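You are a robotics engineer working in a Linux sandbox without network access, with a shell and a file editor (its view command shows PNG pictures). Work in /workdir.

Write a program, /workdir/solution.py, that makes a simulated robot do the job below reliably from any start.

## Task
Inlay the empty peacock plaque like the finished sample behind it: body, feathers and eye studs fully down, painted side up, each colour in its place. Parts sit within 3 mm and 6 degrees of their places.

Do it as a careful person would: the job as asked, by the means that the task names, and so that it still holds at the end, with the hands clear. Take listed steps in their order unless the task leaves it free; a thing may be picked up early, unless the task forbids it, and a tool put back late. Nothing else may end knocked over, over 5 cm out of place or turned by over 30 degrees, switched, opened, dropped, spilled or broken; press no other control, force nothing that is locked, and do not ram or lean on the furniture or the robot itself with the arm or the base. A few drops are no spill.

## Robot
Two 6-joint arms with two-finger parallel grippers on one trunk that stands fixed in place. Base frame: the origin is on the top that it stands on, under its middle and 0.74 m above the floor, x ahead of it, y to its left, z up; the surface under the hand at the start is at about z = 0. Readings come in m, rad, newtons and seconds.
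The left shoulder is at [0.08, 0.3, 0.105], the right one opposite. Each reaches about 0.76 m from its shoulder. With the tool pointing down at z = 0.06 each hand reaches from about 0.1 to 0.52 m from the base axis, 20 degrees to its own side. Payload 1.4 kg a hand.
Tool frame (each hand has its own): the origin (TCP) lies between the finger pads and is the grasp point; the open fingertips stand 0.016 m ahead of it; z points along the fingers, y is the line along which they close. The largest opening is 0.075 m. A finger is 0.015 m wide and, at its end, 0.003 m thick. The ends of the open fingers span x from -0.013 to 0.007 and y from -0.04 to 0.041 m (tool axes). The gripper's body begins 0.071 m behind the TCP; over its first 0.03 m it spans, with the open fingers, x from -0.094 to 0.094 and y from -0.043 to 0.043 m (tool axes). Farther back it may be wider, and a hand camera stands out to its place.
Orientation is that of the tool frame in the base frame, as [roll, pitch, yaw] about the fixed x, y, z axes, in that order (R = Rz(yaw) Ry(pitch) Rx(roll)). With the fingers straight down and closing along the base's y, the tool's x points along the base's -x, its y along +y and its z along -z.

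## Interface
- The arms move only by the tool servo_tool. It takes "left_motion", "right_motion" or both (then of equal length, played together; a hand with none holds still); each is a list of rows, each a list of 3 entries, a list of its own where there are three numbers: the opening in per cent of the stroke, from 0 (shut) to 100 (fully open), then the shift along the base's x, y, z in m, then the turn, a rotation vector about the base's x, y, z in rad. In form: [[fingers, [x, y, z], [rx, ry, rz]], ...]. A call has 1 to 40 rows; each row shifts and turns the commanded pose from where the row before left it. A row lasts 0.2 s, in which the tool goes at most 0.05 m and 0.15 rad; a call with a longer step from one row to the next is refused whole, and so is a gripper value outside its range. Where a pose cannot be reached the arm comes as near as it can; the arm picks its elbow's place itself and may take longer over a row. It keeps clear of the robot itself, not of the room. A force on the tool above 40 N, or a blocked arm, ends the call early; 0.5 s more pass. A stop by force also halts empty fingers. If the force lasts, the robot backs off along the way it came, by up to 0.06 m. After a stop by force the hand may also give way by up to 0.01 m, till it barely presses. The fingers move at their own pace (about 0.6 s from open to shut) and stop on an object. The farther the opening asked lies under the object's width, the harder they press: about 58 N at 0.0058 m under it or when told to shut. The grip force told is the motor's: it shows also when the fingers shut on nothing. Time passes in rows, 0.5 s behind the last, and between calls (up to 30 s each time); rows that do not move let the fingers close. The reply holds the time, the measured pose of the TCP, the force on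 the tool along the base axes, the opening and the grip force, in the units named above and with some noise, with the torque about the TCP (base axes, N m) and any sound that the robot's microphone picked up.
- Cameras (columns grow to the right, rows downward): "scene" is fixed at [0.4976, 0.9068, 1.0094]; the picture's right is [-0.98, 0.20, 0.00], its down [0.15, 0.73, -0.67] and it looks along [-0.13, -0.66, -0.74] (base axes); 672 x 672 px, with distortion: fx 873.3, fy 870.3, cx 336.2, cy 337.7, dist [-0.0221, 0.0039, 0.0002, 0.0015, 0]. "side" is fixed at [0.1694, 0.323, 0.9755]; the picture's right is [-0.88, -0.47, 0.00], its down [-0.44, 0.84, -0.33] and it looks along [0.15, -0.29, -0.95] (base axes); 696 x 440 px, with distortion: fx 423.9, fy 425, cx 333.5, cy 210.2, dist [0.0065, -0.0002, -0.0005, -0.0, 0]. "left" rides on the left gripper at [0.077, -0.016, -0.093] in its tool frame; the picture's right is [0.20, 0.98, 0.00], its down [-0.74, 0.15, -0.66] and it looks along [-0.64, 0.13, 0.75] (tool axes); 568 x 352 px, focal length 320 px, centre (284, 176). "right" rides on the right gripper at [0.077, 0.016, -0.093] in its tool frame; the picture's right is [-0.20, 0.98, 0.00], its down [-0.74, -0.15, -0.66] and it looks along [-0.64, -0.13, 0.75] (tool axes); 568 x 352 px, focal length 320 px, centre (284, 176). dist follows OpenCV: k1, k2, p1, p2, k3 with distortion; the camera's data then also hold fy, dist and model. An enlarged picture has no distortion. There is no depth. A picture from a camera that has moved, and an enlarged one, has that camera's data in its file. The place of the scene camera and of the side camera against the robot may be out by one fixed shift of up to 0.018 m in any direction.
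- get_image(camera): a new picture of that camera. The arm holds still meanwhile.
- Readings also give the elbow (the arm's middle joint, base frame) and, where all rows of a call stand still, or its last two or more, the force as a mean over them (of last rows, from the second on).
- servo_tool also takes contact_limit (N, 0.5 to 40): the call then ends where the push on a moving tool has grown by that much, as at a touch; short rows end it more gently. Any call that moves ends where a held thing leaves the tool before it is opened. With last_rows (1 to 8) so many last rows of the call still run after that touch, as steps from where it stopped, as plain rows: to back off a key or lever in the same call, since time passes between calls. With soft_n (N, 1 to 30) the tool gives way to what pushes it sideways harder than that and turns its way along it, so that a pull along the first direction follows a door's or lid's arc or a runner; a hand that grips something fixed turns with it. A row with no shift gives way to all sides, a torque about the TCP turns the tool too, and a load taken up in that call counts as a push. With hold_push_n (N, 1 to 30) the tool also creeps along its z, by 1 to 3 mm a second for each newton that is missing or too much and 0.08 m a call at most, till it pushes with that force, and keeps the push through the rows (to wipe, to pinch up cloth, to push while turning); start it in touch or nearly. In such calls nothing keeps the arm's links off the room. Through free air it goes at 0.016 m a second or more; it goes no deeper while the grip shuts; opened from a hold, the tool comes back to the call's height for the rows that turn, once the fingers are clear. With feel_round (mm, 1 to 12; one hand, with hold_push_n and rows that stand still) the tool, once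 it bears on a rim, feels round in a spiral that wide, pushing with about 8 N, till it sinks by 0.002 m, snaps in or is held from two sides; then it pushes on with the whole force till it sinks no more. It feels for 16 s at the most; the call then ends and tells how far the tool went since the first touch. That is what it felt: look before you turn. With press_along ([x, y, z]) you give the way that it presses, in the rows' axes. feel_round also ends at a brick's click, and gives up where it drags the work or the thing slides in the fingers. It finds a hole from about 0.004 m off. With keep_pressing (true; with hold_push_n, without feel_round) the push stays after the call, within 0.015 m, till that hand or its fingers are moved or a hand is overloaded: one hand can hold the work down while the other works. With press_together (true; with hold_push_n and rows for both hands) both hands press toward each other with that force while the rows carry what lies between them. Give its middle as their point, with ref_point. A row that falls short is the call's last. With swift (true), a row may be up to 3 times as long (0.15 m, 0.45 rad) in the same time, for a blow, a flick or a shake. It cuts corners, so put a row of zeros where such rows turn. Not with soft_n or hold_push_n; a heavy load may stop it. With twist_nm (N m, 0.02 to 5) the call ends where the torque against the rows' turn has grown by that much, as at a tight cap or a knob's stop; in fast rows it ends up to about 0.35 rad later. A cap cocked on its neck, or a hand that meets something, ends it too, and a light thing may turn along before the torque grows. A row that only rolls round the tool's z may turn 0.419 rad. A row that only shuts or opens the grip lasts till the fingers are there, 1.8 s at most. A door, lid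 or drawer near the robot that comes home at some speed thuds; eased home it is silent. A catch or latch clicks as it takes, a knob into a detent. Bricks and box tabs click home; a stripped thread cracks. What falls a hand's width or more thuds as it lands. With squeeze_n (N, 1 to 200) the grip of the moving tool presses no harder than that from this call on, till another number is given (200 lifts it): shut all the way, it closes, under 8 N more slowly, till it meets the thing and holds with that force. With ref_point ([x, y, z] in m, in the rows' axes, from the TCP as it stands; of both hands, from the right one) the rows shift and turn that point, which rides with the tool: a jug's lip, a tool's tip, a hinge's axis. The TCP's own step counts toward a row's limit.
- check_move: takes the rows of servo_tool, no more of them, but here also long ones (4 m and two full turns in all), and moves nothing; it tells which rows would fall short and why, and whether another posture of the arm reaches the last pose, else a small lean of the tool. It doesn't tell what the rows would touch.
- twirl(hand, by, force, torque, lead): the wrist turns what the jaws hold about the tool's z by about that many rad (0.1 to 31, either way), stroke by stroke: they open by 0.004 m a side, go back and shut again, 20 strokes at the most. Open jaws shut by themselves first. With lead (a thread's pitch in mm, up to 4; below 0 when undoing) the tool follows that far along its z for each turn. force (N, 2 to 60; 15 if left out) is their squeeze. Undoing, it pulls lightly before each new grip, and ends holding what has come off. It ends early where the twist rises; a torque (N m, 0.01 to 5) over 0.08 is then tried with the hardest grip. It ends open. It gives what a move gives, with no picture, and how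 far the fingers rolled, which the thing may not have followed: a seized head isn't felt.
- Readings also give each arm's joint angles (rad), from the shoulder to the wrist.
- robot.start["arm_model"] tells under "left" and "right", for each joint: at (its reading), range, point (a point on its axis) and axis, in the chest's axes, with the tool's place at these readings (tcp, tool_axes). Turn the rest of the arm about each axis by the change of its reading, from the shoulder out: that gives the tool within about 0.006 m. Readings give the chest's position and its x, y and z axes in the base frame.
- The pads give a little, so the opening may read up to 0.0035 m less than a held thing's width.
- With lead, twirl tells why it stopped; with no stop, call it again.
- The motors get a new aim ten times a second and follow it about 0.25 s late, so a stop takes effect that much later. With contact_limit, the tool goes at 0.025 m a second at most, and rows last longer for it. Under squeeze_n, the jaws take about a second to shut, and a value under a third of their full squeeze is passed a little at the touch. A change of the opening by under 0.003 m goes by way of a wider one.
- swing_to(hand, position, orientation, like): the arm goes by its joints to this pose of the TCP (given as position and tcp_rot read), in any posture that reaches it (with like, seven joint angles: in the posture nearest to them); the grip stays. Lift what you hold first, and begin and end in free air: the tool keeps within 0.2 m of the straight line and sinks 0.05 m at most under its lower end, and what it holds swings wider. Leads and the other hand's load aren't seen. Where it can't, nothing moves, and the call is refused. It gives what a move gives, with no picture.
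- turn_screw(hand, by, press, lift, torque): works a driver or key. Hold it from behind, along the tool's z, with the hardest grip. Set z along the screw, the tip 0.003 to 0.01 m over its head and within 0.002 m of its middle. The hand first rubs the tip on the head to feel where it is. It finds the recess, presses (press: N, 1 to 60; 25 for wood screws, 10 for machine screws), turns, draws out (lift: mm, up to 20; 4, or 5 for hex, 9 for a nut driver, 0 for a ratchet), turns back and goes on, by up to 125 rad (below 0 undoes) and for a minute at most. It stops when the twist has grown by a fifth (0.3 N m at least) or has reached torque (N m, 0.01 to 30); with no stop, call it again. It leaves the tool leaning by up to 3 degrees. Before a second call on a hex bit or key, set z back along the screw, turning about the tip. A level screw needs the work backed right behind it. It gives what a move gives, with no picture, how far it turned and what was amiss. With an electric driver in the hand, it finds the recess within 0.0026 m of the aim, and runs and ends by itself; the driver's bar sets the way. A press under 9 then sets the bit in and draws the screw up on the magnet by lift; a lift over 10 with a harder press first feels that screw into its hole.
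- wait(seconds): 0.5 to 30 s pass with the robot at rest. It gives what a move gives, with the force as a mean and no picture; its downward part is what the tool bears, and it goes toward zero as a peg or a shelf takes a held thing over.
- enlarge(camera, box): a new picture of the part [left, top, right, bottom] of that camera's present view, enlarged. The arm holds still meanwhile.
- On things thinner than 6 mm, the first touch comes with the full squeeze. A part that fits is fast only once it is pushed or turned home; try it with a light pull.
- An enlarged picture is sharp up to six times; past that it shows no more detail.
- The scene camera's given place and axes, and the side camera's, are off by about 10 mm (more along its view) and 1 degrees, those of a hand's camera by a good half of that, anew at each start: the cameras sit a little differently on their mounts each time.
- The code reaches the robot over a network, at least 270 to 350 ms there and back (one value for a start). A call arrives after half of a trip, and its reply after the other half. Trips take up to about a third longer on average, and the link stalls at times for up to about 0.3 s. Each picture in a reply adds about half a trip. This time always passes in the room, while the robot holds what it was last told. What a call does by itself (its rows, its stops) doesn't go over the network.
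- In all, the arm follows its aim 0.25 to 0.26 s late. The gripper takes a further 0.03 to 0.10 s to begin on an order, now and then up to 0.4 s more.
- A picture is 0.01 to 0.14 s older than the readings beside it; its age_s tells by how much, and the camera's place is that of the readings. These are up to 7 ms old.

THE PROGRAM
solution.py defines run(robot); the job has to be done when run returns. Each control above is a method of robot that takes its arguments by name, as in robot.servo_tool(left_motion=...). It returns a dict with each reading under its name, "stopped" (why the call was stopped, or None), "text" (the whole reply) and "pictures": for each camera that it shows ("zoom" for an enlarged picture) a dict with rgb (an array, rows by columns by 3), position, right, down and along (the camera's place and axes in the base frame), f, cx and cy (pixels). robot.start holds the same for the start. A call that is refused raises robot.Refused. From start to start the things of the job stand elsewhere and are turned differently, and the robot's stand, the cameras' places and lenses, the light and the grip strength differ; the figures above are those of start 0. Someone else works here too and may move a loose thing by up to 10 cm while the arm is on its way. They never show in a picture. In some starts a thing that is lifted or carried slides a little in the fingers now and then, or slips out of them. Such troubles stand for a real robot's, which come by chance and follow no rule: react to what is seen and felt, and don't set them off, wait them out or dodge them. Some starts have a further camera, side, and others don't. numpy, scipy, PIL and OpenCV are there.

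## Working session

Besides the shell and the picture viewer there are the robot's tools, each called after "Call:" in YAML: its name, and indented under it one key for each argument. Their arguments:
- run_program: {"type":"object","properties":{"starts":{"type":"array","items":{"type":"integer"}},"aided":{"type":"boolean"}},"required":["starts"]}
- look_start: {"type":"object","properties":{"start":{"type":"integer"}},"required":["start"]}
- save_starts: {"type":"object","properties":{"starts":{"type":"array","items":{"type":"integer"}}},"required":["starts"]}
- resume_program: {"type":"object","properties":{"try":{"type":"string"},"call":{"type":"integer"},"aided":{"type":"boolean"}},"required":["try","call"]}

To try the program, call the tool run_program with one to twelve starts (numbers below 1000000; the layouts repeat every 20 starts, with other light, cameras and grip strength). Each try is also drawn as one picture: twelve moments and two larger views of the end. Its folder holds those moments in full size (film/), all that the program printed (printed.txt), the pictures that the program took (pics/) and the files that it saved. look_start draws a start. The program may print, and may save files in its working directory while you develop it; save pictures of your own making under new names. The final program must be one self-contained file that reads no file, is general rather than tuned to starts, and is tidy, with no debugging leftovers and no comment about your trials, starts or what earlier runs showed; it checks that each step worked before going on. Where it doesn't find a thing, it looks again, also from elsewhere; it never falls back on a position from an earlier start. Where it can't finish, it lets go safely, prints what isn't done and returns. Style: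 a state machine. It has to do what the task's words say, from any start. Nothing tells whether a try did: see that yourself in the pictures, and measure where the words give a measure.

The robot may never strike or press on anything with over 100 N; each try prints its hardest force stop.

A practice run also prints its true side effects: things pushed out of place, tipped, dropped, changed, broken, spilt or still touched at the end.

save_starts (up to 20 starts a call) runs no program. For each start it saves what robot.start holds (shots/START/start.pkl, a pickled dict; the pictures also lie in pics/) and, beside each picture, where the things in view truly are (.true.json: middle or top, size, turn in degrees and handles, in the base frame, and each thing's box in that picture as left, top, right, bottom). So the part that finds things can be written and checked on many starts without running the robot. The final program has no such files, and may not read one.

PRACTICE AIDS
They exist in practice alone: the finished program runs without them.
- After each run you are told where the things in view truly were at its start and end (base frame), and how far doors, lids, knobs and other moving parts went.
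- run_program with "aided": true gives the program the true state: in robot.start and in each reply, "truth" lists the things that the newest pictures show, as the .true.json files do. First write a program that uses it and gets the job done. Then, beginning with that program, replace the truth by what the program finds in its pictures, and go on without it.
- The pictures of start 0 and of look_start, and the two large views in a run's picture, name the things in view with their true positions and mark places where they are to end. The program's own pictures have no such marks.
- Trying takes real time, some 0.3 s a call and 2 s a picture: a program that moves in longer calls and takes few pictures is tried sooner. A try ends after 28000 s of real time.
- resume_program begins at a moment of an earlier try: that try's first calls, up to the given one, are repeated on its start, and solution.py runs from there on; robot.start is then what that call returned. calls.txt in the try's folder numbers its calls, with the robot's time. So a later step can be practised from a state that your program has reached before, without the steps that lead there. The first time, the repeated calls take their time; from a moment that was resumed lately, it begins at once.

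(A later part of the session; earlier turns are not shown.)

View /workdir/viz/c3_d.png

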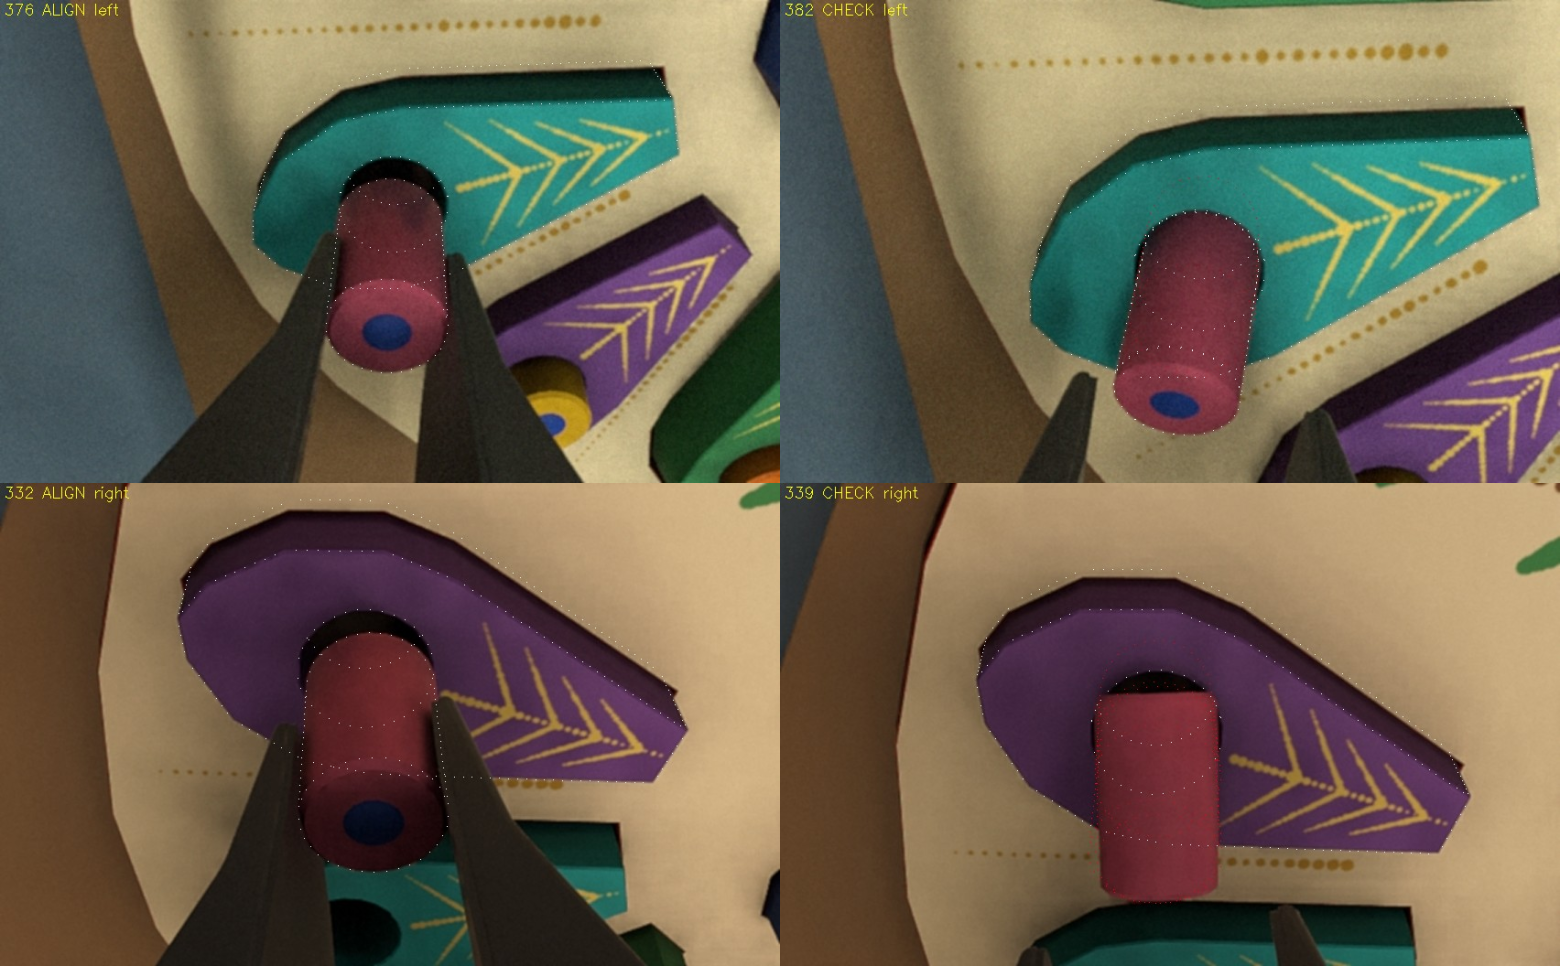

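```bash
cd /workdir && wc -l src/*.py && cat src/a_geometry.py src/b_kinematics.py
```

```text
  252 src/a_geometry.py
   64 src/b_kinematics.py
  221 src/c_vision.py
  285 src/d_finding.py
  157 src/e_room.py
  127 src/f_arm.py
  275 src/g_planning.py
  591 src/h_job.py
 1972 total
"""Inlay the peacock plaque like the finished sample behind it.

The hand cameras do all the seeing. Known outlines are fitted to their pictures: first the
plaque and the fingers, which calibrates each arm, then the sample and the loose parts. Each
part is carried to its place (by way of the table where one grip cannot reach both ends),
lined up by sight, lowered, released and checked. `Job` at the end is the state machine.

Lengths are in metres, angles in radians, and poses are 4 x 4 matrices.
"""
import copy
import math
from collections import Counter
from dataclasses import dataclass, replace
from enum import Enum, auto
from functools import cached_property

import cv2
import numpy as np
from scipy.optimize import least_squares
from scipy.spatial.transform import Rotation

MM = 1e-3
DEG = math.pi / 180
inv = np.linalg.inv
norm = np.linalg.norm


# ---------------------------------------------------------------------------------- poses

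def shift(x=0.0, y=0.0, z=0.0):
    """Translation; arrays give a stack of poses."""
    x, y, z = np.broadcast_arrays(x, y, z)
    pose = np.tile(np.eye(4), x.shape + (1, 1))
    pose[..., :3, 3] = np.stack([x, y, z], -1)
    return pose


def turn(axis, angle):
    """Rotation about the axis "x", "y" or "z"; an array gives a stack of poses."""
    i, j = {"x": (1, 2), "y": (2, 0), "z": (0, 1)}[axis]
    pose = np.tile(np.eye(4), np.shape(angle) + (1, 1))
    pose[..., i, i] = pose[..., j, j] = np.cos(angle)
    pose[..., j, i] = np.sin(angle)
    pose[..., i, j] = -np.sin(angle)
    return pose


def pose_of(vector):
    """Pose from a translation followed by a rotation vector."""
    vector = np.asarray(vector, float)
    pose = shift(*np.moveaxis(vector[..., :3], -1, 0))
    pose[..., :3, :3] = Rotation.from_rotvec(vector[..., 3:]).as_matrix()
    return pose


def vector_of(pose):
    return np.concatenate([pose[..., :3, 3], Rotation.from_matrix(pose[..., :3, :3]).as_rotvec()], -1)


def apply(pose, points):
    return points @ np.swapaxes(pose[..., :3, :3], -1, -2) + (
        pose[..., None, :3, 3] if pose.ndim > 2 else pose[:3, 3])


def between(start, end, share):
    return start @ pose_of(np.multiply.outer(share, vector_of(inv(start) @ end)))


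def unit(vectors):
    return vectors / np.maximum(norm(vectors, axis=-1, keepdims=True), 1e-12)


def heading(pose):
    return math.atan2(pose[1, 0] - pose[0, 1], pose[0, 0] + pose[1, 1])


def lean(pose):
    """Angle between the pose's z axis and the vertical."""
    return np.arccos(np.clip(pose[..., 2, 2], -1, 1))


def ramp(value, zero, one):
    return np.clip((value - zero) / (one - zero), 0, 1)


def grid(*axes):
    return [a.ravel() for a in np.meshgrid(*axes, indexing="ij")]


# --------------------------------------------------------------------------------- shapes

def circle(radius, sides=24):
    angles = np.arange(sides) * 2 * math.pi / sides
    return radius * np.c_[np.cos(angles), np.sin(angles)]


def inset(loop, distance):
    """A counter-clockwise loop with every side moved inward."""
    along = unit(np.roll(loop, -1, 0) - loop)
    after = np.c_[-along[:, 1], along[:, 0]]
    before = np.roll(after, 1, 0)
    return loop + distance * (after + before) / (1 + (after * before).sum(1))[:, None]


def rectangle(x0, x1, y0, y1):
    return np.array([[x0, y0], [x1, y0], [x1, y1], [x0, y1]], float)


def signed_distance(mask):
    """Cells from the mask's border, negative inside it."""
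    return cv2.distanceTransform(1 - mask, cv2.DIST_L2, 5) - cv2.distanceTransform(mask, cv2.DIST_L2, 5)


def at_height(loop, z):
    return np.c_[loop, np.full(len(loop), z)]


class Solid:
    """Flat-faced shape skinned over stacks of rings, with its edges sampled for fitting.

    Rings run counter-clockwise about z (clockwise for holes) and are stacked upward. A stack
    of one ring is a painted outline, seen from above only.
    """

    def __init__(self, stacks, spacing):
        self.faces, edges = [], []
        for stack in map(np.array, stacks):
            following = np.roll(stack, -1, 1)
            up = np.tile([0.0, 0.0, 1.0], (1, stack.shape[1], 1))
            if len(stack) == 1:
                edges.append((stack, following, up, unit(np.cross(following - stack, up)), True))
                continue
            sides = unit(np.cross(following[1:] - stack[:-1], stack[1:] - following[:-1]))
            normals = np.concatenate([-up, sides, up])
            edges.append((stack, following, normals[:-1], normals[1:], False))
            edges.append((stack[:-1], stack[1:], np.roll(sides, 1, 1), sides, False))
            quads = np.stack([stack[:-1], following[:-1], following[1:], stack[1:]], 2)
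            self.faces.extend(quads.reshape(-1, 4, 3))
        samples = []
        for *columns, painted in edges:
            for start, end, first, second in zip(*(c.reshape(-1, 3) for c in columns)):
                count = max(1, round(norm(end - start) / spacing) - 1)
                for share in np.arange(1, count + 1) / (count + 1):
                    samples.append([*(start + share * (end - start)), *unit(end - start),
                                    *first, *second, painted])
        samples = np.array(samples)
        self.points, self.tangents, self.first, self.second = np.split(samples[:, :12], 4, 1)
        self.painted = samples[:, 12] > 0
        self.faces = np.array(self.faces)

    def edges(self, eye):
        """Edge samples facing the eye: points, tangents, outward ways, and which are outline."""
        sight = unit(eye - self.points)
        first, second = (sight * self.first).sum(1), (sight * self.second).sum(1)
        sharp = np.abs((self.first * self.second).sum(1)) < 0.3
        outline = np.where(self.painted, first > 0.1, first * second < 0)
        crease = ~self.painted & sharp & (np.minimum(first, second) > 0.1)
        outward = np.where(self.painted[:, None], self.second, self.first + self.second)
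        keep = (outline | crease) & ~self.hides(self.points, eye, -0.4 * MM)
        return self.points[keep], self.tangents[keep], outward[keep], outline[keep]

    def hides(self, points, eye, margin):
        return np.zeros(len(points), bool)


class Prism(Solid):
    """An outline with holes, standing on z = 0; its walls show from the height foot upward."""

    def __init__(self, loops, height, foot=0.0):
        self.loops, self.height = loops, height
        self.radius = norm(loops[0], axis=1).max() + 5 * MM
        super().__init__([[at_height(loop, foot), at_height(loop, height)] for loop in loops],
                         max(1.6 * MM, self.radius / 50))
        self.cell = max(0.25 * MM, self.radius / 400)
        solid = np.zeros((int(2 * self.radius / self.cell),) * 2, np.uint8)
        cv2.fillPoly(solid, [np.int32(np.round((loop + self.radius) / self.cell * 16)) for loop in loops],
                     1, shift=4)
        self.field = self.cell * signed_distance(solid)
        self.centre = np.array([*(loops[0].min(0) + loops[0].max(0)) / 2, height / 2])
        self.corners = np.vstack([at_height(loops[0], z) for z in (0, height)])

    def outside(self, points):
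        """Distance of points from the outline in plan, negative within it."""
        places = (points[..., :2] + self.radius) / self.cell
        within = np.clip(places, 0, len(self.field) - 1)
        cells = np.int32(within + 0.5)
        return self.field[cells[..., 1], cells[..., 0]] + self.cell * norm(places - within, axis=-1)

    def distance(self, points):
        beside = self.outside(points)
        beyond = np.abs(points[..., 2] - self.height / 2) - self.height / 2
        return np.where(np.minimum(beside, beyond) > 0, np.hypot(beside, beyond), np.maximum(beside, beyond))

    def hides(self, points, eye, margin):
        """Which points the prism, grown by the margin, screens from the eye."""
        way = unit(eye - points)
        rise = np.where(np.abs(way[:, 2]) < 1e-6, 1e-6, way[:, 2])
        low, high = (-margin - points[:, 2]) / rise, (self.height + margin - points[:, 2]) / rise
        nearest = ((self.centre - points) * way).sum(1)
        enter = np.maximum(np.minimum(low, high), np.maximum(nearest - self.radius - self.height, 0))
        leave = np.minimum(np.maximum(low, high), nearest + self.radius + self.height)
        steps = enter[:, None] + (leave - enter)[:, None] * np.linspace(0, 1, 16)
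        inside = self.outside(points[:, None] + steps[..., None] * way[:, None]) < margin
        return (leave > enter) & inside.any(1)


PLAY = 1.15 * MM           # between a part and its pocket
POCKET_DEPTH = 8 * MM
PLAQUE_TOP = 28 * MM       # above the table
EYE_RADIUS = 113.2 * MM    # from the middle of the fan to a feather's hole

# The plaque's frame lies in its top face at the middle of the fan, with x toward the fan's crown.
_HALF_POCKET = np.array([[56.08, -6.83], [105.07, -20.6], [117.46, -21.6], [131.87, -16.94],
                         [142.2, -7.63], [145.46, 0]]) * MM - [EYE_RADIUS, 0]
FEATHER_POCKET = np.vstack([_HALF_POCKET, (_HALF_POCKET * [1, -1])[-2::-1]])
BODY_POCKET = np.array([[54.8, 24.07], [48.33, 7.07], [31.4, 7.07], [9.34, 23.1], [-9.4, 23.1],
                        [-24.16, 12.57], [-24.16, -12.57], [-9.4, -23.1], [9.34, -23.1], [29.37, -9.08],
                        [57.4, -9.08], [67.13, -2.56], [67.13, 8.33]]) * MM
FEATHER_SEATS = turn("z", np.array([80, 48, 16, -16, -48, -80]) * DEG) @ shift(EYE_RADIUS, 0, -POCKET_DEPTH)
BODY_SEAT = shift(-28 * MM, 0, -POCKET_DEPTH)
_FAN = 156.86 * MM * turn("z", np.arange(-84, 85, 12) * DEG)[:, :2, 0]
PLAQUE_LOOPS = [at_height(np.vstack([_FAN, [[-62.72 * MM, 0.156], [-62.72 * MM, -0.156]]]), 0)] + [
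    apply(seat, at_height(pocket[::-1], POCKET_DEPTH))
    for seat, pocket in [(BODY_SEAT, BODY_POCKET)] + [(s, FEATHER_POCKET) for s in FEATHER_SEATS]]
PLAQUE_MIDDLE = np.array([0.047, 0, 0])
SAMPLE_STANCE = shift(0, 0, 0.074) @ turn("y", -62 * DEG)

PLAQUE = Solid([[loop] for loop in PLAQUE_LOOPS], 2.5 * MM)
PLAQUE_FACE = Prism([loop[:, :2] for loop in PLAQUE_LOOPS], POCKET_DEPTH)
JIG = Prism([rectangle(-0.08, 0.174, -0.175, 0.175)], 19 * MM)
BODY = Prism([inset(BODY_POCKET, PLAY)], 20 * MM, 0.8 * MM)
FEATHER = Prism([inset(FEATHER_POCKET, PLAY), circle(11.1 * MM, 36)[::-1]], 20 * MM, 0.8 * MM)
STUD = Prism([circle(10 * MM, 36)], 32 * MM, 0.4 * MM)
END_FOR_END = shift(0, 0, STUD.height) @ turn("y", math.pi)

# Points on the plain paint of a part's top, and the ways in which a part can lie on the table.
TOP_SPOTS = {FEATHER: at_height(circle(15 * MM, 12) + [3 * MM, 0], FEATHER.height + 0.5 * MM),
             STUD: at_height(circle(7.5 * MM, 12), STUD.height + 0.5 * MM)}
_HEADINGS = turn("z", np.arange(0, 360, 15) * DEG)
RESTS = {BODY: _HEADINGS, FEATHER: _HEADINGS,
         STUD: np.concatenate([_HEADINGS[:1], _HEADINGS[:12] @ shift(0, 0, 10 * MM) @ turn("y", 90 * DEG)])}

# Sections of a finger in the tool frame: z, least and greatest x, inner and outer face.
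FINGER = np.array([[-64.4, -94, 7, 4, 27], [-53.3, -65.3, 6.9, 3.1, 24.2], [-12.4, -28.2, 6.8, 0.5, 7.1],
                   [1.5, -16.6, 6.5, 0, 4.9], [15.6, -4.4, 6.2, 0, 2.6]]) * MM


def finger_rings(gap):
    """Ring stacks of both fingers at the given opening."""
    rings = np.array([[[x0, y0, z], [x1, y0, z], [x1, y1, z], [x0, y1, z]] for z, x0, x1, y0, y1 in FINGER])
    rings[..., 1] += gap / 2
    return [rings, rings[:, ::-1] * [1, -1, 1]]


# ----------------------------------------------------------------------------- kinematics

STROKE = 75 * MM
JOINT_LOW = np.array([-2.58, -1.53, -1.08, -3.1, -1.53, -2.05])
JOINT_HIGH = np.array([2.58, 2.05, 1.48, -0.035, 1.53, 2.05])
UPPER_ARM, FOREARM, WRIST_DROP = 0.264, (0.245, 0.06), 0.074
WRIST_TO_TCP = shift(0.044, 0, 0.1663)
POINTING_DOWN = turn("y", math.pi)


class Kinematics:
    """One arm's chain and hand camera, with the calibration that corrects their readings.

    Joints are counted from the posture with the upper arm upright and the tool pointing down.
    """

    def __init__(self, side):
        self.side = side
        self.foot = np.array([0.06, 0.3 * side, 0.105])
        self.told_mount = np.array([[0.2030 * side, -0.7386, -0.6428, 0.0774],
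                                    [0.9792, 0.1531 * side, 0.1333 * side, -0.016 * side],
                                    [0.0, -0.6565, 0.7543, -0.0931], [0, 0, 0, 1]])
        self.told_mount = pose_of(vector_of(self.told_mount))
        self.offsets = np.zeros(6)
        self.mount = self.told_mount

    def links(self, joints):
        """Frames of the shoulder, the elbow, the wrist's two bends and the tool."""
        q = np.moveaxis(np.asarray(joints, float), -1, 0)
        shoulder = shift(*self.foot) @ turn("z", q[0]) @ shift(0.02) @ turn("y", q[1])
        elbow = shoulder @ shift(0, 0, UPPER_ARM) @ turn("y", q[2])
        pitch = elbow @ shift(FOREARM[0], 0, FOREARM[1]) @ turn("y", q[3])
        swing = pitch @ shift(0, 0, -WRIST_DROP) @ turn("x", q[4])
        return shoulder, elbow, pitch, swing, swing @ turn("z", q[5]) @ POINTING_DOWN @ WRIST_TO_TCP

    def tool(self, joints):
        return self.links(joints)[-1]

    def joints(self, tool):
        """Elbow-up joint angles for tool poses; NaN where the arm is too short."""
        wrist = tool @ inv(WRIST_TO_TCP)
        x, y, z = np.moveaxis(wrist[..., :3, 3] - self.foot, -1, 0)
        bearing = np.arctan2(y, x)
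        local = turn("z", -bearing) @ wrist
        swing = np.arcsin(np.clip(local[..., 1, 2], -1, 1))
        pitch = np.arctan2(-local[..., 0, 2], -local[..., 2, 2])
        out = np.hypot(x, y) - 0.02 + WRIST_DROP * np.sin(pitch)
        up = z + WRIST_DROP * np.cos(pitch)
        forearm = math.hypot(*FOREARM)
        cosine = (out ** 2 + up ** 2 - UPPER_ARM ** 2 - forearm ** 2) / (2 * UPPER_ARM * forearm)
        bend = np.arccos(np.where(np.abs(cosine) <= 1, cosine, np.nan))
        shoulder = np.arctan2(out, up) - np.arctan2(forearm * np.sin(bend), UPPER_ARM + forearm * np.cos(bend))
        elbow = bend - math.atan2(*FOREARM)
        rest = turn("x", -swing) @ turn("y", -pitch) @ local @ POINTING_DOWN
        roll = np.arctan2(rest[..., 1, 0], rest[..., 0, 0])
        return np.stack([bearing, shoulder, elbow, pitch - shoulder - elbow, swing, roll], -1)

    def slack(self, joints):
        """Least distance of any joint from its stop, by truth or by reading; negative if beyond."""
        both = np.stack([joints, joints - self.offsets])
        room = np.minimum(both - JOINT_LOW, JOINT_HIGH - both).min(0).min(-1)
        return np.nan_to_num(room, nan=-1.0)
```

```bash
cd /workdir && cat src/h_job.py
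```

```text
# ------------------------------------------------------------------------------- the job

class State(Enum):
    FIND_PLAQUE = auto()
    CALIBRATE = auto()
    READ_SAMPLE = auto()
    SURVEY = auto()
    CHOOSE = auto()
    APPROACH = auto()
    DRAG = auto()
    GRIP = auto()
    CARRY = auto()
    SET_DOWN = auto()
    ALIGN = auto()
    INSERT = auto()
    RELEASE = auto()
    CHECK = auto()
    SEARCH = auto()
    RECOVER = auto()
    ABANDON = auto()
    INSPECT = auto()
    FINISH = auto()


@dataclass(eq=False)
class Seat:
    """A place in the plaque, the paint that belongs there, and for a stud the feather's seat."""

    name: str
    paint: str
    place: np.ndarray
    host: "Seat" = None
    part: Part = None

    @property
    def depth(self):
        return FEATHER.height if self.host else POCKET_DEPTH


IN_HAND_SPREAD = np.array([2.5 * MM, 0.6 * MM, 2.5 * MM, 1.5 * DEG, 4 * DEG, 3 * DEG])     # in the tool's axes
LANDMARK_SPREAD = np.array([3 * MM, 3 * MM, 2 * MM, 0.6 * DEG, 0.6 * DEG, 1.5 * DEG])
SEATED_SPREAD = np.array([1 * MM, 1 * MM, 5 * MM, 3 * DEG, 3 * DEG, 1 * DEG])
HOVER = 6 * MM             # of a part over its seat's rim, when it is lined up
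OVERTRAVEL = 6 * MM        # of the command beyond the place where a part bears: a few newtons
MOST_SETBACKS = 40

# A widening and closing spiral with a slight twist, which lets a part slide off the rim of its seat.
_PHASE = np.arange(1, 39) * 0.7
WIGGLE = np.interp(np.arange(38), [0, 30, 37], [0.35, 1, 0])[:, None] * np.c_[
    6 * MM * np.cos(_PHASE), 6 * MM * np.sin(_PHASE), np.zeros((38, 3)), 2.5 * DEG * np.sin(1.6 * _PHASE)]


class Job:
    """The state machine. Each state is a method that returns the next state."""

    def __init__(self, robot):
        self.arms = [Arm(robot, "left", 1), Arm(robot, "right", -1)]
        self.arms[0].partner, self.arms[1].partner = self.arms[::-1]
        self.viewpoints = {arm: Viewpoints(arm) for arm in self.arms}
        self.room = Room(self.arms)
        self.plaque = shift(0.32, 0.08, PLAQUE_TOP)
        self.seats = []
        self.part = self.seat = self.transfer = None     # the step in hand
        self.in_hand = None                              # the held part's pose in the tool frame
        self.target = None                               # the seat's pose in the latest picture
        self.setbacks = self.surveys = self.inspections = 0
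        self.mishaps = 0                                 # setbacks since the part was gripped
        self.plaque_in_doubt = False

    def run(self):
        state = State.FIND_PLAQUE
        while state:
            state = self.step(state)

    def step(self, state):
        try:
            return getattr(self, state.name.lower())()
        except Setback as setback:
            print(f"{state.name.lower()}: {setback}")
            self.setbacks += 1
            if state is State.FINISH:
                return None
            if self.seats and self.setbacks <= MOST_SETBACKS:
                return State.RECOVER
            if not self.seats and self.setbacks < 3:
                return State.FIND_PLAQUE
            return State.FINISH if self.in_hand is None else State.ABANDON

    # Helpers shared by the states.

    def park(self, arm):
        if np.abs(arm.posture - arm.parked).max() > 0.15:
            travel(self.room, arm, arm.parked)

    def use(self, arm):
        self.park(arm.partner)
        self.arm = arm

    def look_from(self, arm, merits, tried):
        """A view from the best of the arm's viewpoints not yet tried, or None."""
        self.use(arm)
        arm.opening = STROKE
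        return arm.look() if self.viewpoints[arm].visit(self.room, merits, tried) else None

    def looks_at(self, points, most, farthest=0.45):
        """Views from either arm that between them show the points, until all have been shown."""
        cover = {arm: self.viewpoints[arm].coverage(points, farthest) for arm in self.arms}
        tried = {arm: [] for arm in self.arms}
        unseen = np.ones(len(points), bool)
        for _ in range(most):
            merits = {arm: cover[arm][:, unseen].sum(1) * (1 if arm is self.arm else 0.6) for arm in cover}
            arm = max(merits, key=lambda arm: merits[arm].max(), default=None)
            if arm is None or merits[arm].max() <= 0.015 * len(points):
                return
            view = self.look_from(arm, merits[arm], tried[arm])
            if view is None:
                del cover[arm]
                continue
            unseen &= ~(view.sees(points) & (norm(points - view.eye, axis=1) < farthest + 0.03))
            yield view

    def screens(self, but=()):
        """Everything known that can hide a part."""
        face = self.plaque @ shift(0, 0, -POCKET_DEPTH)
        return [self.room.jig[0], (PLAQUE_FACE, face)] + self.room.sample + self.room.things(but)

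    def observe(self, view, strays=()):
        """Bring the loose parts and the table's map up to date; look on the jig too for the stray paints."""
        room = self.room
        for part in [part for part in room.parts if part.seat is None]:
            if is_gone(view, part, self.screens([part])):
                room.parts.remove(part)
        for paint in SHAPE_OF:
            for found in detect_parts(view, paint, self.screens()):
                self.enter(found)
        for paint in strays:
            known = [part.pose for part in room.parts if part.paint == paint]
            for found in detect_strays(view, paint, self.screens(), known, room.jig[0][1]):
                self.enter(found)
        room.clutter.take(view, self.screens())

    def enter(self, found):
        """Add a sighted part to those known, or improve what is known of it."""
        twin = next((part for part in self.room.parts if norm(part.middle - found.middle) < 0.02
                     and (part.seat is None or part.shape is found.shape)), None)
        if twin is None:
            self.room.parts.append(found)
        elif twin.seat is None and not twin.askew and found.quality > 0.7 * twin.quality:
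            twin.paint, twin.pose, twin.quality = found.paint, found.pose, found.quality

    def missing(self):
        """Paints of which fewer parts are known than the plaque needs."""
        return Counter(seat.paint for seat in self.seats) - Counter(part.paint for part in self.room.parts)

    def seat_pose(self, seat):
        return seat.host.part.pose if seat.host else self.plaque @ seat.place

    def sight_seat(self, view, seat, others):
        """The seat's pose as this view shows it, from the plaque's edges or the feather's."""
        if seat.host:
            feather = seat.host.part
            shape, paint, pose, place = FEATHER, feather.paint, feather.pose, shift()
            others = self.screens([feather, self.part]) + others
        else:
            shape, paint, pose, place = PLAQUE, "cream", self.plaque, seat.place
            others = self.room.things([self.part]) + others
        for reach in (10, 24):
            fit = fit_pose([view], shape, paint, pose, LANDMARK_SPREAD * reach / 10, others, reach)
            if fit.good:
                return fit.pose @ place
        self.plaque_in_doubt = True
        raise Setback(f"the seat of {seat.name} is not recognised")

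    def sight_held(self, view):
        """Measure how the part sits in the fingers, where it may have slid; returns its pose."""
        part = self.part
        spread = np.abs(np.kron(np.eye(2), self.in_hand[:3, :3].T)) @ IN_HAND_SPREAD
        if part.shape is STUD:
            spread[5] = 0.01 * DEG
        fit = fit_pose([view], part.shape, part.paint, view.tool @ self.in_hand, spread, (), 10)
        if not fit.good or fit.support < 0.7:
            slides = [shift(0, 0, z) @ turn("y", pitch) for z, pitch in zip(*grid([0, 6 * MM], np.arange(-2, 3) * 0.25))]
            fits = [fit_pose([view], part.shape, part.paint, view.tool @ slide @ self.in_hand, 2 * spread, (), 20)
                    for slide in slides]
            fit = max([fit] + fits, key=lambda fit: fit.good * fit.support * fit.count)
        if not fit.good:
            raise Setback("the part in the hand is not recognised")
        pose, eye = with_eye_on_top(view, part.paint, fit.pose)
        self.in_hand = inv(view.tool) @ pose
        if eye is False:
            raise Setback("the stud is held upside down")
        return pose

    def closeup(self, pose):
        """A picture; for a stud at the pose, one enlarged on it and on the feather around it."""
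        corners = np.array(grid([-0.028, 0.028], [-0.028, 0.028], [-8 * MM, STUD.height])).T
        return self.arm.look(apply(pose, corners) if self.part.shape is STUD else None)

    def rise(self, height):
        """Lift the hand straight up by that much, as far as the arm allows."""
        arm = self.arm
        line = arm.joints(shift(0, 0, np.linspace(0, height, 12)) @ arm.pose)
        straight = np.logical_and.accumulate(arm.slack(line) > min(0.02, arm.slack(line[0]) - 0.005))
        goal = within_reach(arm, shift(0, 0, height) @ arm.pose)
        if straight.sum() > 1:
            arm.move_to(arm.tool(line[straight][-1]), pace=0.012)
        if not straight.all():
            arm.move_to(goal)

    def holding(self):
        return self.in_hand is not None and self.arm.gap > GRIP_WIDTH[self.part.shape] / 3

    # Getting to know the table.

    def find_plaque(self):
        ahead = np.array(grid(np.arange(0.22, 0.47, 0.04), np.arange(-0.12, 0.3, 0.04), [PLAQUE_TOP])).T
        for arm in self.arms:
            self.park(arm)
        for arm in self.arms:
            merits, tried = self.viewpoints[arm].coverage(ahead, 0.5).sum(1), []
            for _ in range(4):
                view = self.look_from(arm, merits, tried)
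                fit = view and find_plaque(view, self.plaque, 0.16)
                if fit and is_plaque(fit):
                    self.plaque = shift(*fit.pose[:2, 3], PLAQUE_TOP) @ turn("z", heading(fit.pose))
                    self.room.set_plaque(self.plaque)
                    return State.CALIBRATE
        raise Setback("the empty plaque is not found")

    def calibrate(self):
        sightings = []
        for arm in (self.arm, self.arm.partner):
            sightings += self.sight_plaque(arm)
        plaque, misses = calibrate(self.arms, sightings, {}, self.plaque)
        sightings = [sighting for sighting, miss in zip(sightings, misses) if miss < 12]
        views = {arm: [view for view, _ in sightings if view.arm is arm] for arm in self.arms}
        if min(map(len, views.values())) < 4:
            raise Setback("the views of the plaque disagree")
        fingers = {arm: fit_fingers(views[arm]) for arm in self.arms}
        self.plaque, _ = calibrate(self.arms, sightings, {a: fit for a, fit in fingers.items() if fit.good}, plaque)
        self.room.set_plaque(self.plaque)
        for arm in self.arms:
            balance = CREAM / np.median(np.vstack([view.rgb[view.paint("cream") > 0.5] for view in views[arm]]), 0)
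            arm.white, arm.calibrated = balance / balance[1], True
        return State.READ_SAMPLE

    def sight_plaque(self, arm):
        """Fits of the plaque from postures that differ as much as they can."""
        stock = self.viewpoints[arm]
        shown = stock.coverage(apply(self.plaque, PLAQUE.points[::20]), 0.42).mean(1)
        merits, sightings, tried = ramp(shown, 0.3 * shown.max(), 0.7 * shown.max()), [], []
        while len(sightings) < 6 and len(tried) < 14:
            novelty = np.min([norm((stock.postures - other) * [1.5, 1.5, 1.5, 1.5, 1.5, 1], axis=1)
                              for other in tried or [arm.parked]], 0)
            view = self.look_from(arm, merits * novelty, tried)
            if view is None:
                break
            fit = find_plaque(view, self.plaque, 0.05)
            if is_plaque(fit):
                sightings.append((view, view.relative(fit)))
        return sightings

    def read_sample(self):
        pose = self.plaque @ shift(0.28, 0.04) @ SAMPLE_STANCE
        votes = np.zeros((2, len(FEATHER_SEATS), 3))
        unread = np.ones(len(FEATHER_SEATS), bool)
        tried = {arm: [] for arm in self.arms}
        for arm in [self.arm] * 3 + [self.arm.partner] * 4 + [self.arm] * 3:
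            eyes = (pose @ FEATHER_SEATS @ shift(0, 0, STUD.height))[unread, :3, 3]
            points = np.vstack([apply(pose, PLAQUE_LOOPS[0]), np.repeat(eyes, 3, 0)])
            view = self.look_from(arm, self.viewpoints[arm].coverage(points, 0.5, pose[:3, 2]).sum(1), tried[arm])
            fit = view and find_sample(view, self.plaque)
            if not fit or not fit.good or fit.count < 150:
                continue
            pose = fit.pose
            self.room.set_sample(pose)
            votes += read_sample(view, pose)
            ranked = np.sort(votes)
            unread = (ranked[..., 2] < 0.5 + 3 * ranked[..., 1]).any(0)
            if not unread.any():
                break
        else:
            raise Setback("the sample's colours cannot be read")
        feathers = [Seat(f"feather {i + 1}", FEATHER_PAINTS[choice], FEATHER_SEATS[i])
                    for i, choice in enumerate(votes[0].argmax(1))]
        studs = [Seat(f"stud {i + 1}", STUD_PAINTS[choice], FEATHER_SEATS[i], feathers[i])
                 for i, choice in enumerate(votes[1].argmax(1))]
        self.seats = [Seat("the body", "blue", BODY_SEAT)] + feathers + studs
        return State.SURVEY

    def survey(self):
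        wider = 0.04 * min(self.surveys, 2)
        points = np.array(grid(np.arange(0.11 - wider, 0.65, 0.03), np.arange(-0.42 - wider, 0.5 + wider, 0.03), [0.01])).T
        fixed = self.room.jig + self.room.sample + self.room.robot
        points = points[np.all([shape.distance(apply(inv(pose), points)) > 5 * MM for shape, pose in fixed], 0)]
        self.surveys += 1
        for view in self.looks_at(points, 14, 0.42 - wider):
            self.observe(view, self.missing() if self.surveys > 2 else ())
            if self.surveys > 1 and not self.missing():
                break
        return State.SURVEY if self.missing() and self.surveys < 2 else State.CHOOSE

    # Bringing one part to its seat.

    def choose(self):
        """Take the body, then the feathers, then the studs, each kind in the handiest order."""
        for shape in (BODY, FEATHER, STUD):
            seats = [seat for seat in self.seats if seat.part is None and SHAPE_OF[seat.paint] is shape
                     and (seat.host is None or seat.host.part)]
            seats.sort(key=lambda seat: (seat is not self.seat, -self.arm.side * seat.place[1, 3]))
            for seat in seats:
                options = []
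                for part in self.room.parts:
                    if part.paint == seat.paint and part.seat is None and part.setbacks < 8:
                        transfer = plan_transfer(self.room, part, self.seat_pose(seat))
                        if transfer is None and shape is FEATHER:
                            transfer = plan_drag(self.room, part)
                        if transfer:
                            options.append((transfer.cost + part.setbacks, part, transfer))
                if options:
                    _, self.part, self.transfer = min(options, key=lambda option: option[0])
                    self.seat = seat
                    return State.APPROACH
        return State.SURVEY if self.missing() and self.surveys < 6 else State.INSPECT

    def approach(self):
        """Look at the part from just above the grip."""
        arm, part = self.transfer.arm, self.part
        self.use(arm)
        planned = part.pose
        arm.opening = GRIP_WIDTH[part.shape] + 2 * PICK_SPARE
        travel(self.room, arm, arm.joints(within_reach(arm, shift(0, 0, LOOK_HEIGHT) @ planned @ self.transfer.grip)))
        view = arm.look()
        self.observe(view)
        spread = resting_spread(part.shape, part.pose, 4 * MM, 5 * DEG, part.askew)
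        fit = fit_pose([view], part.shape, part.paint, part.pose, spread, self.screens([part]), 10)
        if part not in self.room.parts or not fit.good:
            print(f"the {part.paint} part is not where it was")
            return State.SEARCH
        part.pose = with_eye_on_top(view, part.paint, fit.pose)[0]
        if part.shape is STUD:
            part.pose = part.pose @ turn("z", heading(inv(part.pose) @ planned))
        if norm(apply(part.pose, part.shape.corners) - apply(planned, part.shape.corners), axis=1).max() > 0.012:
            part.setbacks += 0.25
            return State.CHOOSE
        path = arm.line_to(part.pose @ self.transfer.grip)
        if (arm.slack(path) < 0).any() or tight(arm, path) and not arm.can_follow(path):
            arm.refused.append(arm.joints(planned @ self.transfer.grip))
            return State.CHOOSE
        return State.DRAG if self.transfer.kind == "drag" else State.GRIP

    def reach_down(self):
        arm, pose = self.arm, self.part.pose @ self.transfer.grip
        arm.move_to(shift(0, 0, CLEAR_HEIGHT) @ pose, 1.5 * MM)
        arm.follow(arm.line_to(pose), 6 * MM)
        if arm.pose[2, 3] - pose[2, 3] > 7 * MM:
            raise Setback("the fingers met something")
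        if norm(arm.pose[:3, 3] - pose[:3, 3]) > 2 * MM:
            arm.follow(arm.line_to(pose), 6 * MM, arm.detour(0.7 * SHAKE))

    def drag(self):
        arm, part = self.arm, self.part
        arm.set_opening(0)
        self.reach_down()
        pull = shift(*(self.transfer.goal - part.pose)[:2, 3])
        arm.follow(arm.line_to(pull @ arm.pose), 8 * MM)
        part.pose, part.quality = pull @ part.pose, 0
        part.setbacks += 1
        self.rise(LOOK_HEIGHT)
        return State.SEARCH

    def grip(self):
        arm, part = self.arm, self.part
        self.reach_down()
        arm.set_opening(0)
        if abs(arm.gap - GRIP_WIDTH[part.shape] + 2 * MM) > 6 * MM:
            raise Setback("the fingers did not close on the part")
        self.in_hand, self.mishaps = inv(arm.pose) @ part.pose, 0
        self.in_hand[1, 3] = inv(self.transfer.grip)[1, 3]
        arm.move_to(shift(0, 0, CLEAR_HEIGHT) @ arm.pose, pace=0.008)
        return State.CARRY

    def carry(self):
        arm, transfer = self.arm, self.transfer
        hover = shift(0, 0, HOVER + 3 * MM + (self.seat.depth if transfer.kind == "seat" else 0)) @ transfer.goal
        path = carry_route(self.room, arm, self.part, self.in_hand, hover)
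        arm.move_to(arm.tool(path[0]))
        arm.follow(path[1:], 0.025)
        arm.move_to(hover @ inv(self.in_hand), 2.5 * MM, 0.01)
        return State.ALIGN if transfer.kind == "seat" else State.SET_DOWN

    def set_down(self):
        arm, part = self.arm, self.part
        if not self.mishaps:
            self.sight_held(self.closeup(arm.pose @ self.in_hand))
        down = self.transfer.goal @ inv(self.in_hand)
        arm.move_to(shift(0, 0, HOVER) @ down, 2 * MM, 0.01)
        arm.follow(arm.line_to(down), 3 * MM, arm.lift(-OVERTRAVEL) + arm.still(1))
        self.let_go()
        part.pose, part.askew = self.transfer.goal, False
        return State.INSPECT if self.plaque_in_doubt else State.CHOOSE

    def let_go(self):
        """Ease the pressure, open the fingers a little and lift them clear."""
        arm, part = self.arm, self.part
        part.pose, part.quality = arm.pose @ self.in_hand, 0
        arm.servo(arm.lift(OVERTRAVEL - 2 * MM))
        arm.set_opening(arm.gap + 2 * (RELEASE_SPARE + 1 * MM))
        self.in_hand = None
        self.rise(LOOK_HEIGHT)

    def align(self):
        """Steer the part over its seat by what one picture shows of both."""
        arm, part, seat = self.arm, self.part, self.seat
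        for _ in range(3):
            view = self.closeup(arm.pose @ self.in_hand)
            held = self.sight_held(view)
            self.target = self.sight_seat(view, seat, [(part.shape, held)])
            if part.shape is STUD:
                self.target = self.target @ turn("z", heading(inv(self.target) @ held))
            misses = apply(inv(self.target) @ held, part.shape.corners) - part.shape.corners
            if norm(misses[:, :2], axis=1).max() < 0.7 * MM and 1 * MM < misses[:, 2].min() - seat.depth < 2 * HOVER:
                break
            hover = shift(0, 0, seat.depth + HOVER) @ self.target @ inv(self.in_hand)
            if self.room.clearance(arm, arm.joints(hover)[None], arm.gap, [part])[0] < 1 * MM:
                raise Setback("the part has slid too far in the fingers")
            arm.move_to(hover, 0.7 * MM, 5 * MM)
        return State.INSERT

    def insert(self):
        """Lower the part into its seat, wiggle it off the rim if need be, and press it home."""
        arm, depth = self.arm, self.seat.depth
        rim = shift(0, 0, depth) @ self.target @ inv(self.in_hand)
        entered = lambda: rim[2, 3] - arm.pose[2, 3] > 2.5 * MM
        arm.follow(arm.line_to(shift(0, 0, 2 * MM) @ rim), 2 * MM, arm.lift(-2 * MM - POCKET_DEPTH, 2 * MM) + arm.still(1))
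        if not entered():
            arm.servo(arm.lift(1.5 * MM) + arm.detour(WIGGLE) + arm.lift(-1.5 * MM))
        if not entered():
            arm.move_to(shift(0, 0, HOVER) @ rim, 2 * MM, 5 * MM)
            self.part.setbacks += 0.5
            self.mishaps += 0.25
            if self.mishaps >= 1:
                raise Setback(f"the part does not go into the seat of {self.seat.name}")
            return State.ALIGN
        arm.servo(arm.lift(POCKET_DEPTH - depth - OVERTRAVEL) + arm.still(1))
        return State.RELEASE

    def release(self):
        self.let_go()
        return State.CHECK

    def check(self):
        """Make sure that the part lies fully down in its seat; else it counts as loose again."""
        part, seat = self.part, self.seat
        view = self.closeup(self.seat_pose(seat))
        target = self.sight_seat(view, seat, [(part.shape, part.pose)])
        if part.shape is STUD:
            target = target @ turn("z", heading(inv(target) @ part.pose))
        fits = [fit_pose([view], part.shape, part.paint, pose, SEATED_SPREAD * reach / 6, self.screens([part]), reach)
                for pose, reach in [(target, 6), (part.pose, 12), (shift(0, 0, seat.depth) @ target, 18)]]
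        fit = max(fits, key=lambda fit: fit.good * fit.support * (1.1 if fit is fits[0] else 1))
        if not fit.good:
            print(f"the {part.paint} part is not seen in the seat of {seat.name}")
            return State.SEARCH
        error = inv(target) @ fit.pose
        if is_seated(part.shape, error) and with_eye_on_top(view, part.paint, fit.pose)[1] is not False:
            part.pose = self.seat_pose(seat) @ shift(*error[:2, 3]) @ turn("z", heading(error))
            part.seat, seat.part = seat, part
        else:
            print(f"the {part.paint} part is not down in the seat of {seat.name}")
            part.pose, part.askew = fit.pose, True
            part.setbacks += 1
        return State.CHOOSE

    # When something goes wrong.

    def search(self):
        """Look around the place where the part was last known to be."""
        part = self.part
        if part in self.room.parts:
            self.room.parts.remove(part)
        points = at_height(np.vstack([circle(radius, 12) for radius in (0.02, 0.06, 0.1, 0.13)]), 0.01)
        for view in self.looks_at(points + [*part.middle[:2], 0], 5, 0.38):
            self.observe(view, [part.paint])
            if part.paint not in self.missing():
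                for found in self.room.parts:
                    if found.paint == part.paint and norm(found.middle - part.middle) < 0.02:
                        found.setbacks = part.setbacks + 0.5
                return State.CHOOSE
        return State.SURVEY

    def recover(self):
        """After a setback: put a held part on the table, or free the hand and look for the part."""
        arm, part = self.arm, self.part
        if part is not None:
            part.setbacks += 1
        if self.holding():
            self.mishaps += 1
            if self.mishaps > 3:
                return State.ABANDON
            self.transfer = plan_set_down(self.room, arm, part, self.in_hand)
            self.rise(CLEAR_HEIGHT)
            return State.CARRY if self.transfer else State.ABANDON
        if self.in_hand is not None:
            part.pose, self.in_hand = arm.pose @ self.in_hand, None
        if arm.pose[2, 3] < 0.1:
            arm.set_opening(arm.gap + 8 * MM)
            self.rise(LOOK_HEIGHT)
        if self.plaque_in_doubt:
            return State.INSPECT
        return State.CHOOSE if part is None or part.seat else State.SEARCH

    def abandon(self):
        """Lower a part that cannot be taken anywhere until it bears on something, and let it go."""
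        arm = self.arm
        try:
            for _ in range(25):
                height = arm.pose[2, 3]
                arm.servo(arm.lift(-OVERTRAVEL))
                if height - arm.pose[2, 3] < 1 * MM:
                    break
        except Setback as setback:
            print(setback)
        self.part.pose, self.in_hand = arm.pose @ self.in_hand, None
        arm.set_opening(arm.gap + 8 * MM)
        self.rise(LOOK_HEIGHT)
        return State.SEARCH if self.setbacks <= MOST_SETBACKS else State.FINISH

    # The end.

    def inspect(self):
        """Look the whole plaque over; go on if it has moved or a part has left its seat."""
        self.inspections += 1
        self.part = None
        filled = [seat for seat in self.seats if seat.part]
        doubted, self.plaque_in_doubt = self.plaque_in_doubt, False
        confirmed = set()
        for _ in range(3):
            points = [self.plaque @ seat.place for seat in self.seats if seat not in confirmed]
            points = np.vstack([apply(pose, at_height(circle(0.04, 6), 0.02)) for pose in points])
            for view in self.looks_at(points, 2, 0.3):
                if self.resight_plaque(view):
                    confirmed |= {seat for seat in filled if self.shows_seated(view, seat)}
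            if confirmed.issuperset(filled):
                break
        faulty = [seat for seat in filled if seat not in confirmed]
        for seat in faulty:
            print(f"the {seat.paint} part is no longer seen in the seat of {seat.name}")
            seat.part.askew, seat.part.seat, seat.part = True, None, None
        return State.CHOOSE if (doubted or faulty) and self.inspections < 5 else State.FINISH

    def resight_plaque(self, view):
        """Find the plaque in a view, and follow it with its inlay if it has moved; returns whether it is seen."""
        inlay = [part for part in self.room.parts if part.seat]
        fit = fit_pose([view], PLAQUE, "cream", self.plaque, LANDMARK_SPREAD, self.room.things(), 14)
        if not fit.good:
            pose = find_plaque(view, self.plaque, 0.12).pose
            moved = [(part.shape, pose @ inv(self.plaque) @ part.pose) for part in inlay]
            fit = fit_pose([view], PLAQUE, "cream", pose, LANDMARK_SPREAD, moved, 10)
        if not fit.good or fit.count < 100:
            return False
        if norm(apply(fit.pose, PLAQUE_LOOPS[0]) - apply(self.plaque, PLAQUE_LOOPS[0]), axis=1).max() > 8 * MM:
            move = shift(*fit.pose[:2, 3], PLAQUE_TOP) @ turn("z", heading(fit.pose)) @ inv(self.plaque)
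            for part in inlay:
                part.pose = move @ part.pose
            self.plaque = move @ self.plaque
            self.room.set_plaque(self.plaque)
        view.place(self.plaque @ inv(fit.pose) @ view.pose)
        return True

    def shows_seated(self, view, seat):
        part = seat.part
        fit = fit_pose([view], part.shape, part.paint, part.pose, SEATED_SPREAD / 2, self.screens([part]), 5)
        return fit.good and is_seated(part.shape, inv(part.pose) @ fit.pose)

    def finish(self):
        for seat in self.seats:
            if seat.part is None:
                print(f"not done: the {seat.paint} part for {seat.name}")
        if not self.seats:
            print("not done: nothing is inlaid")
        for arm in self.arms:
            self.park(arm)
        return None


def run(robot):
    Job(robot).run()
```

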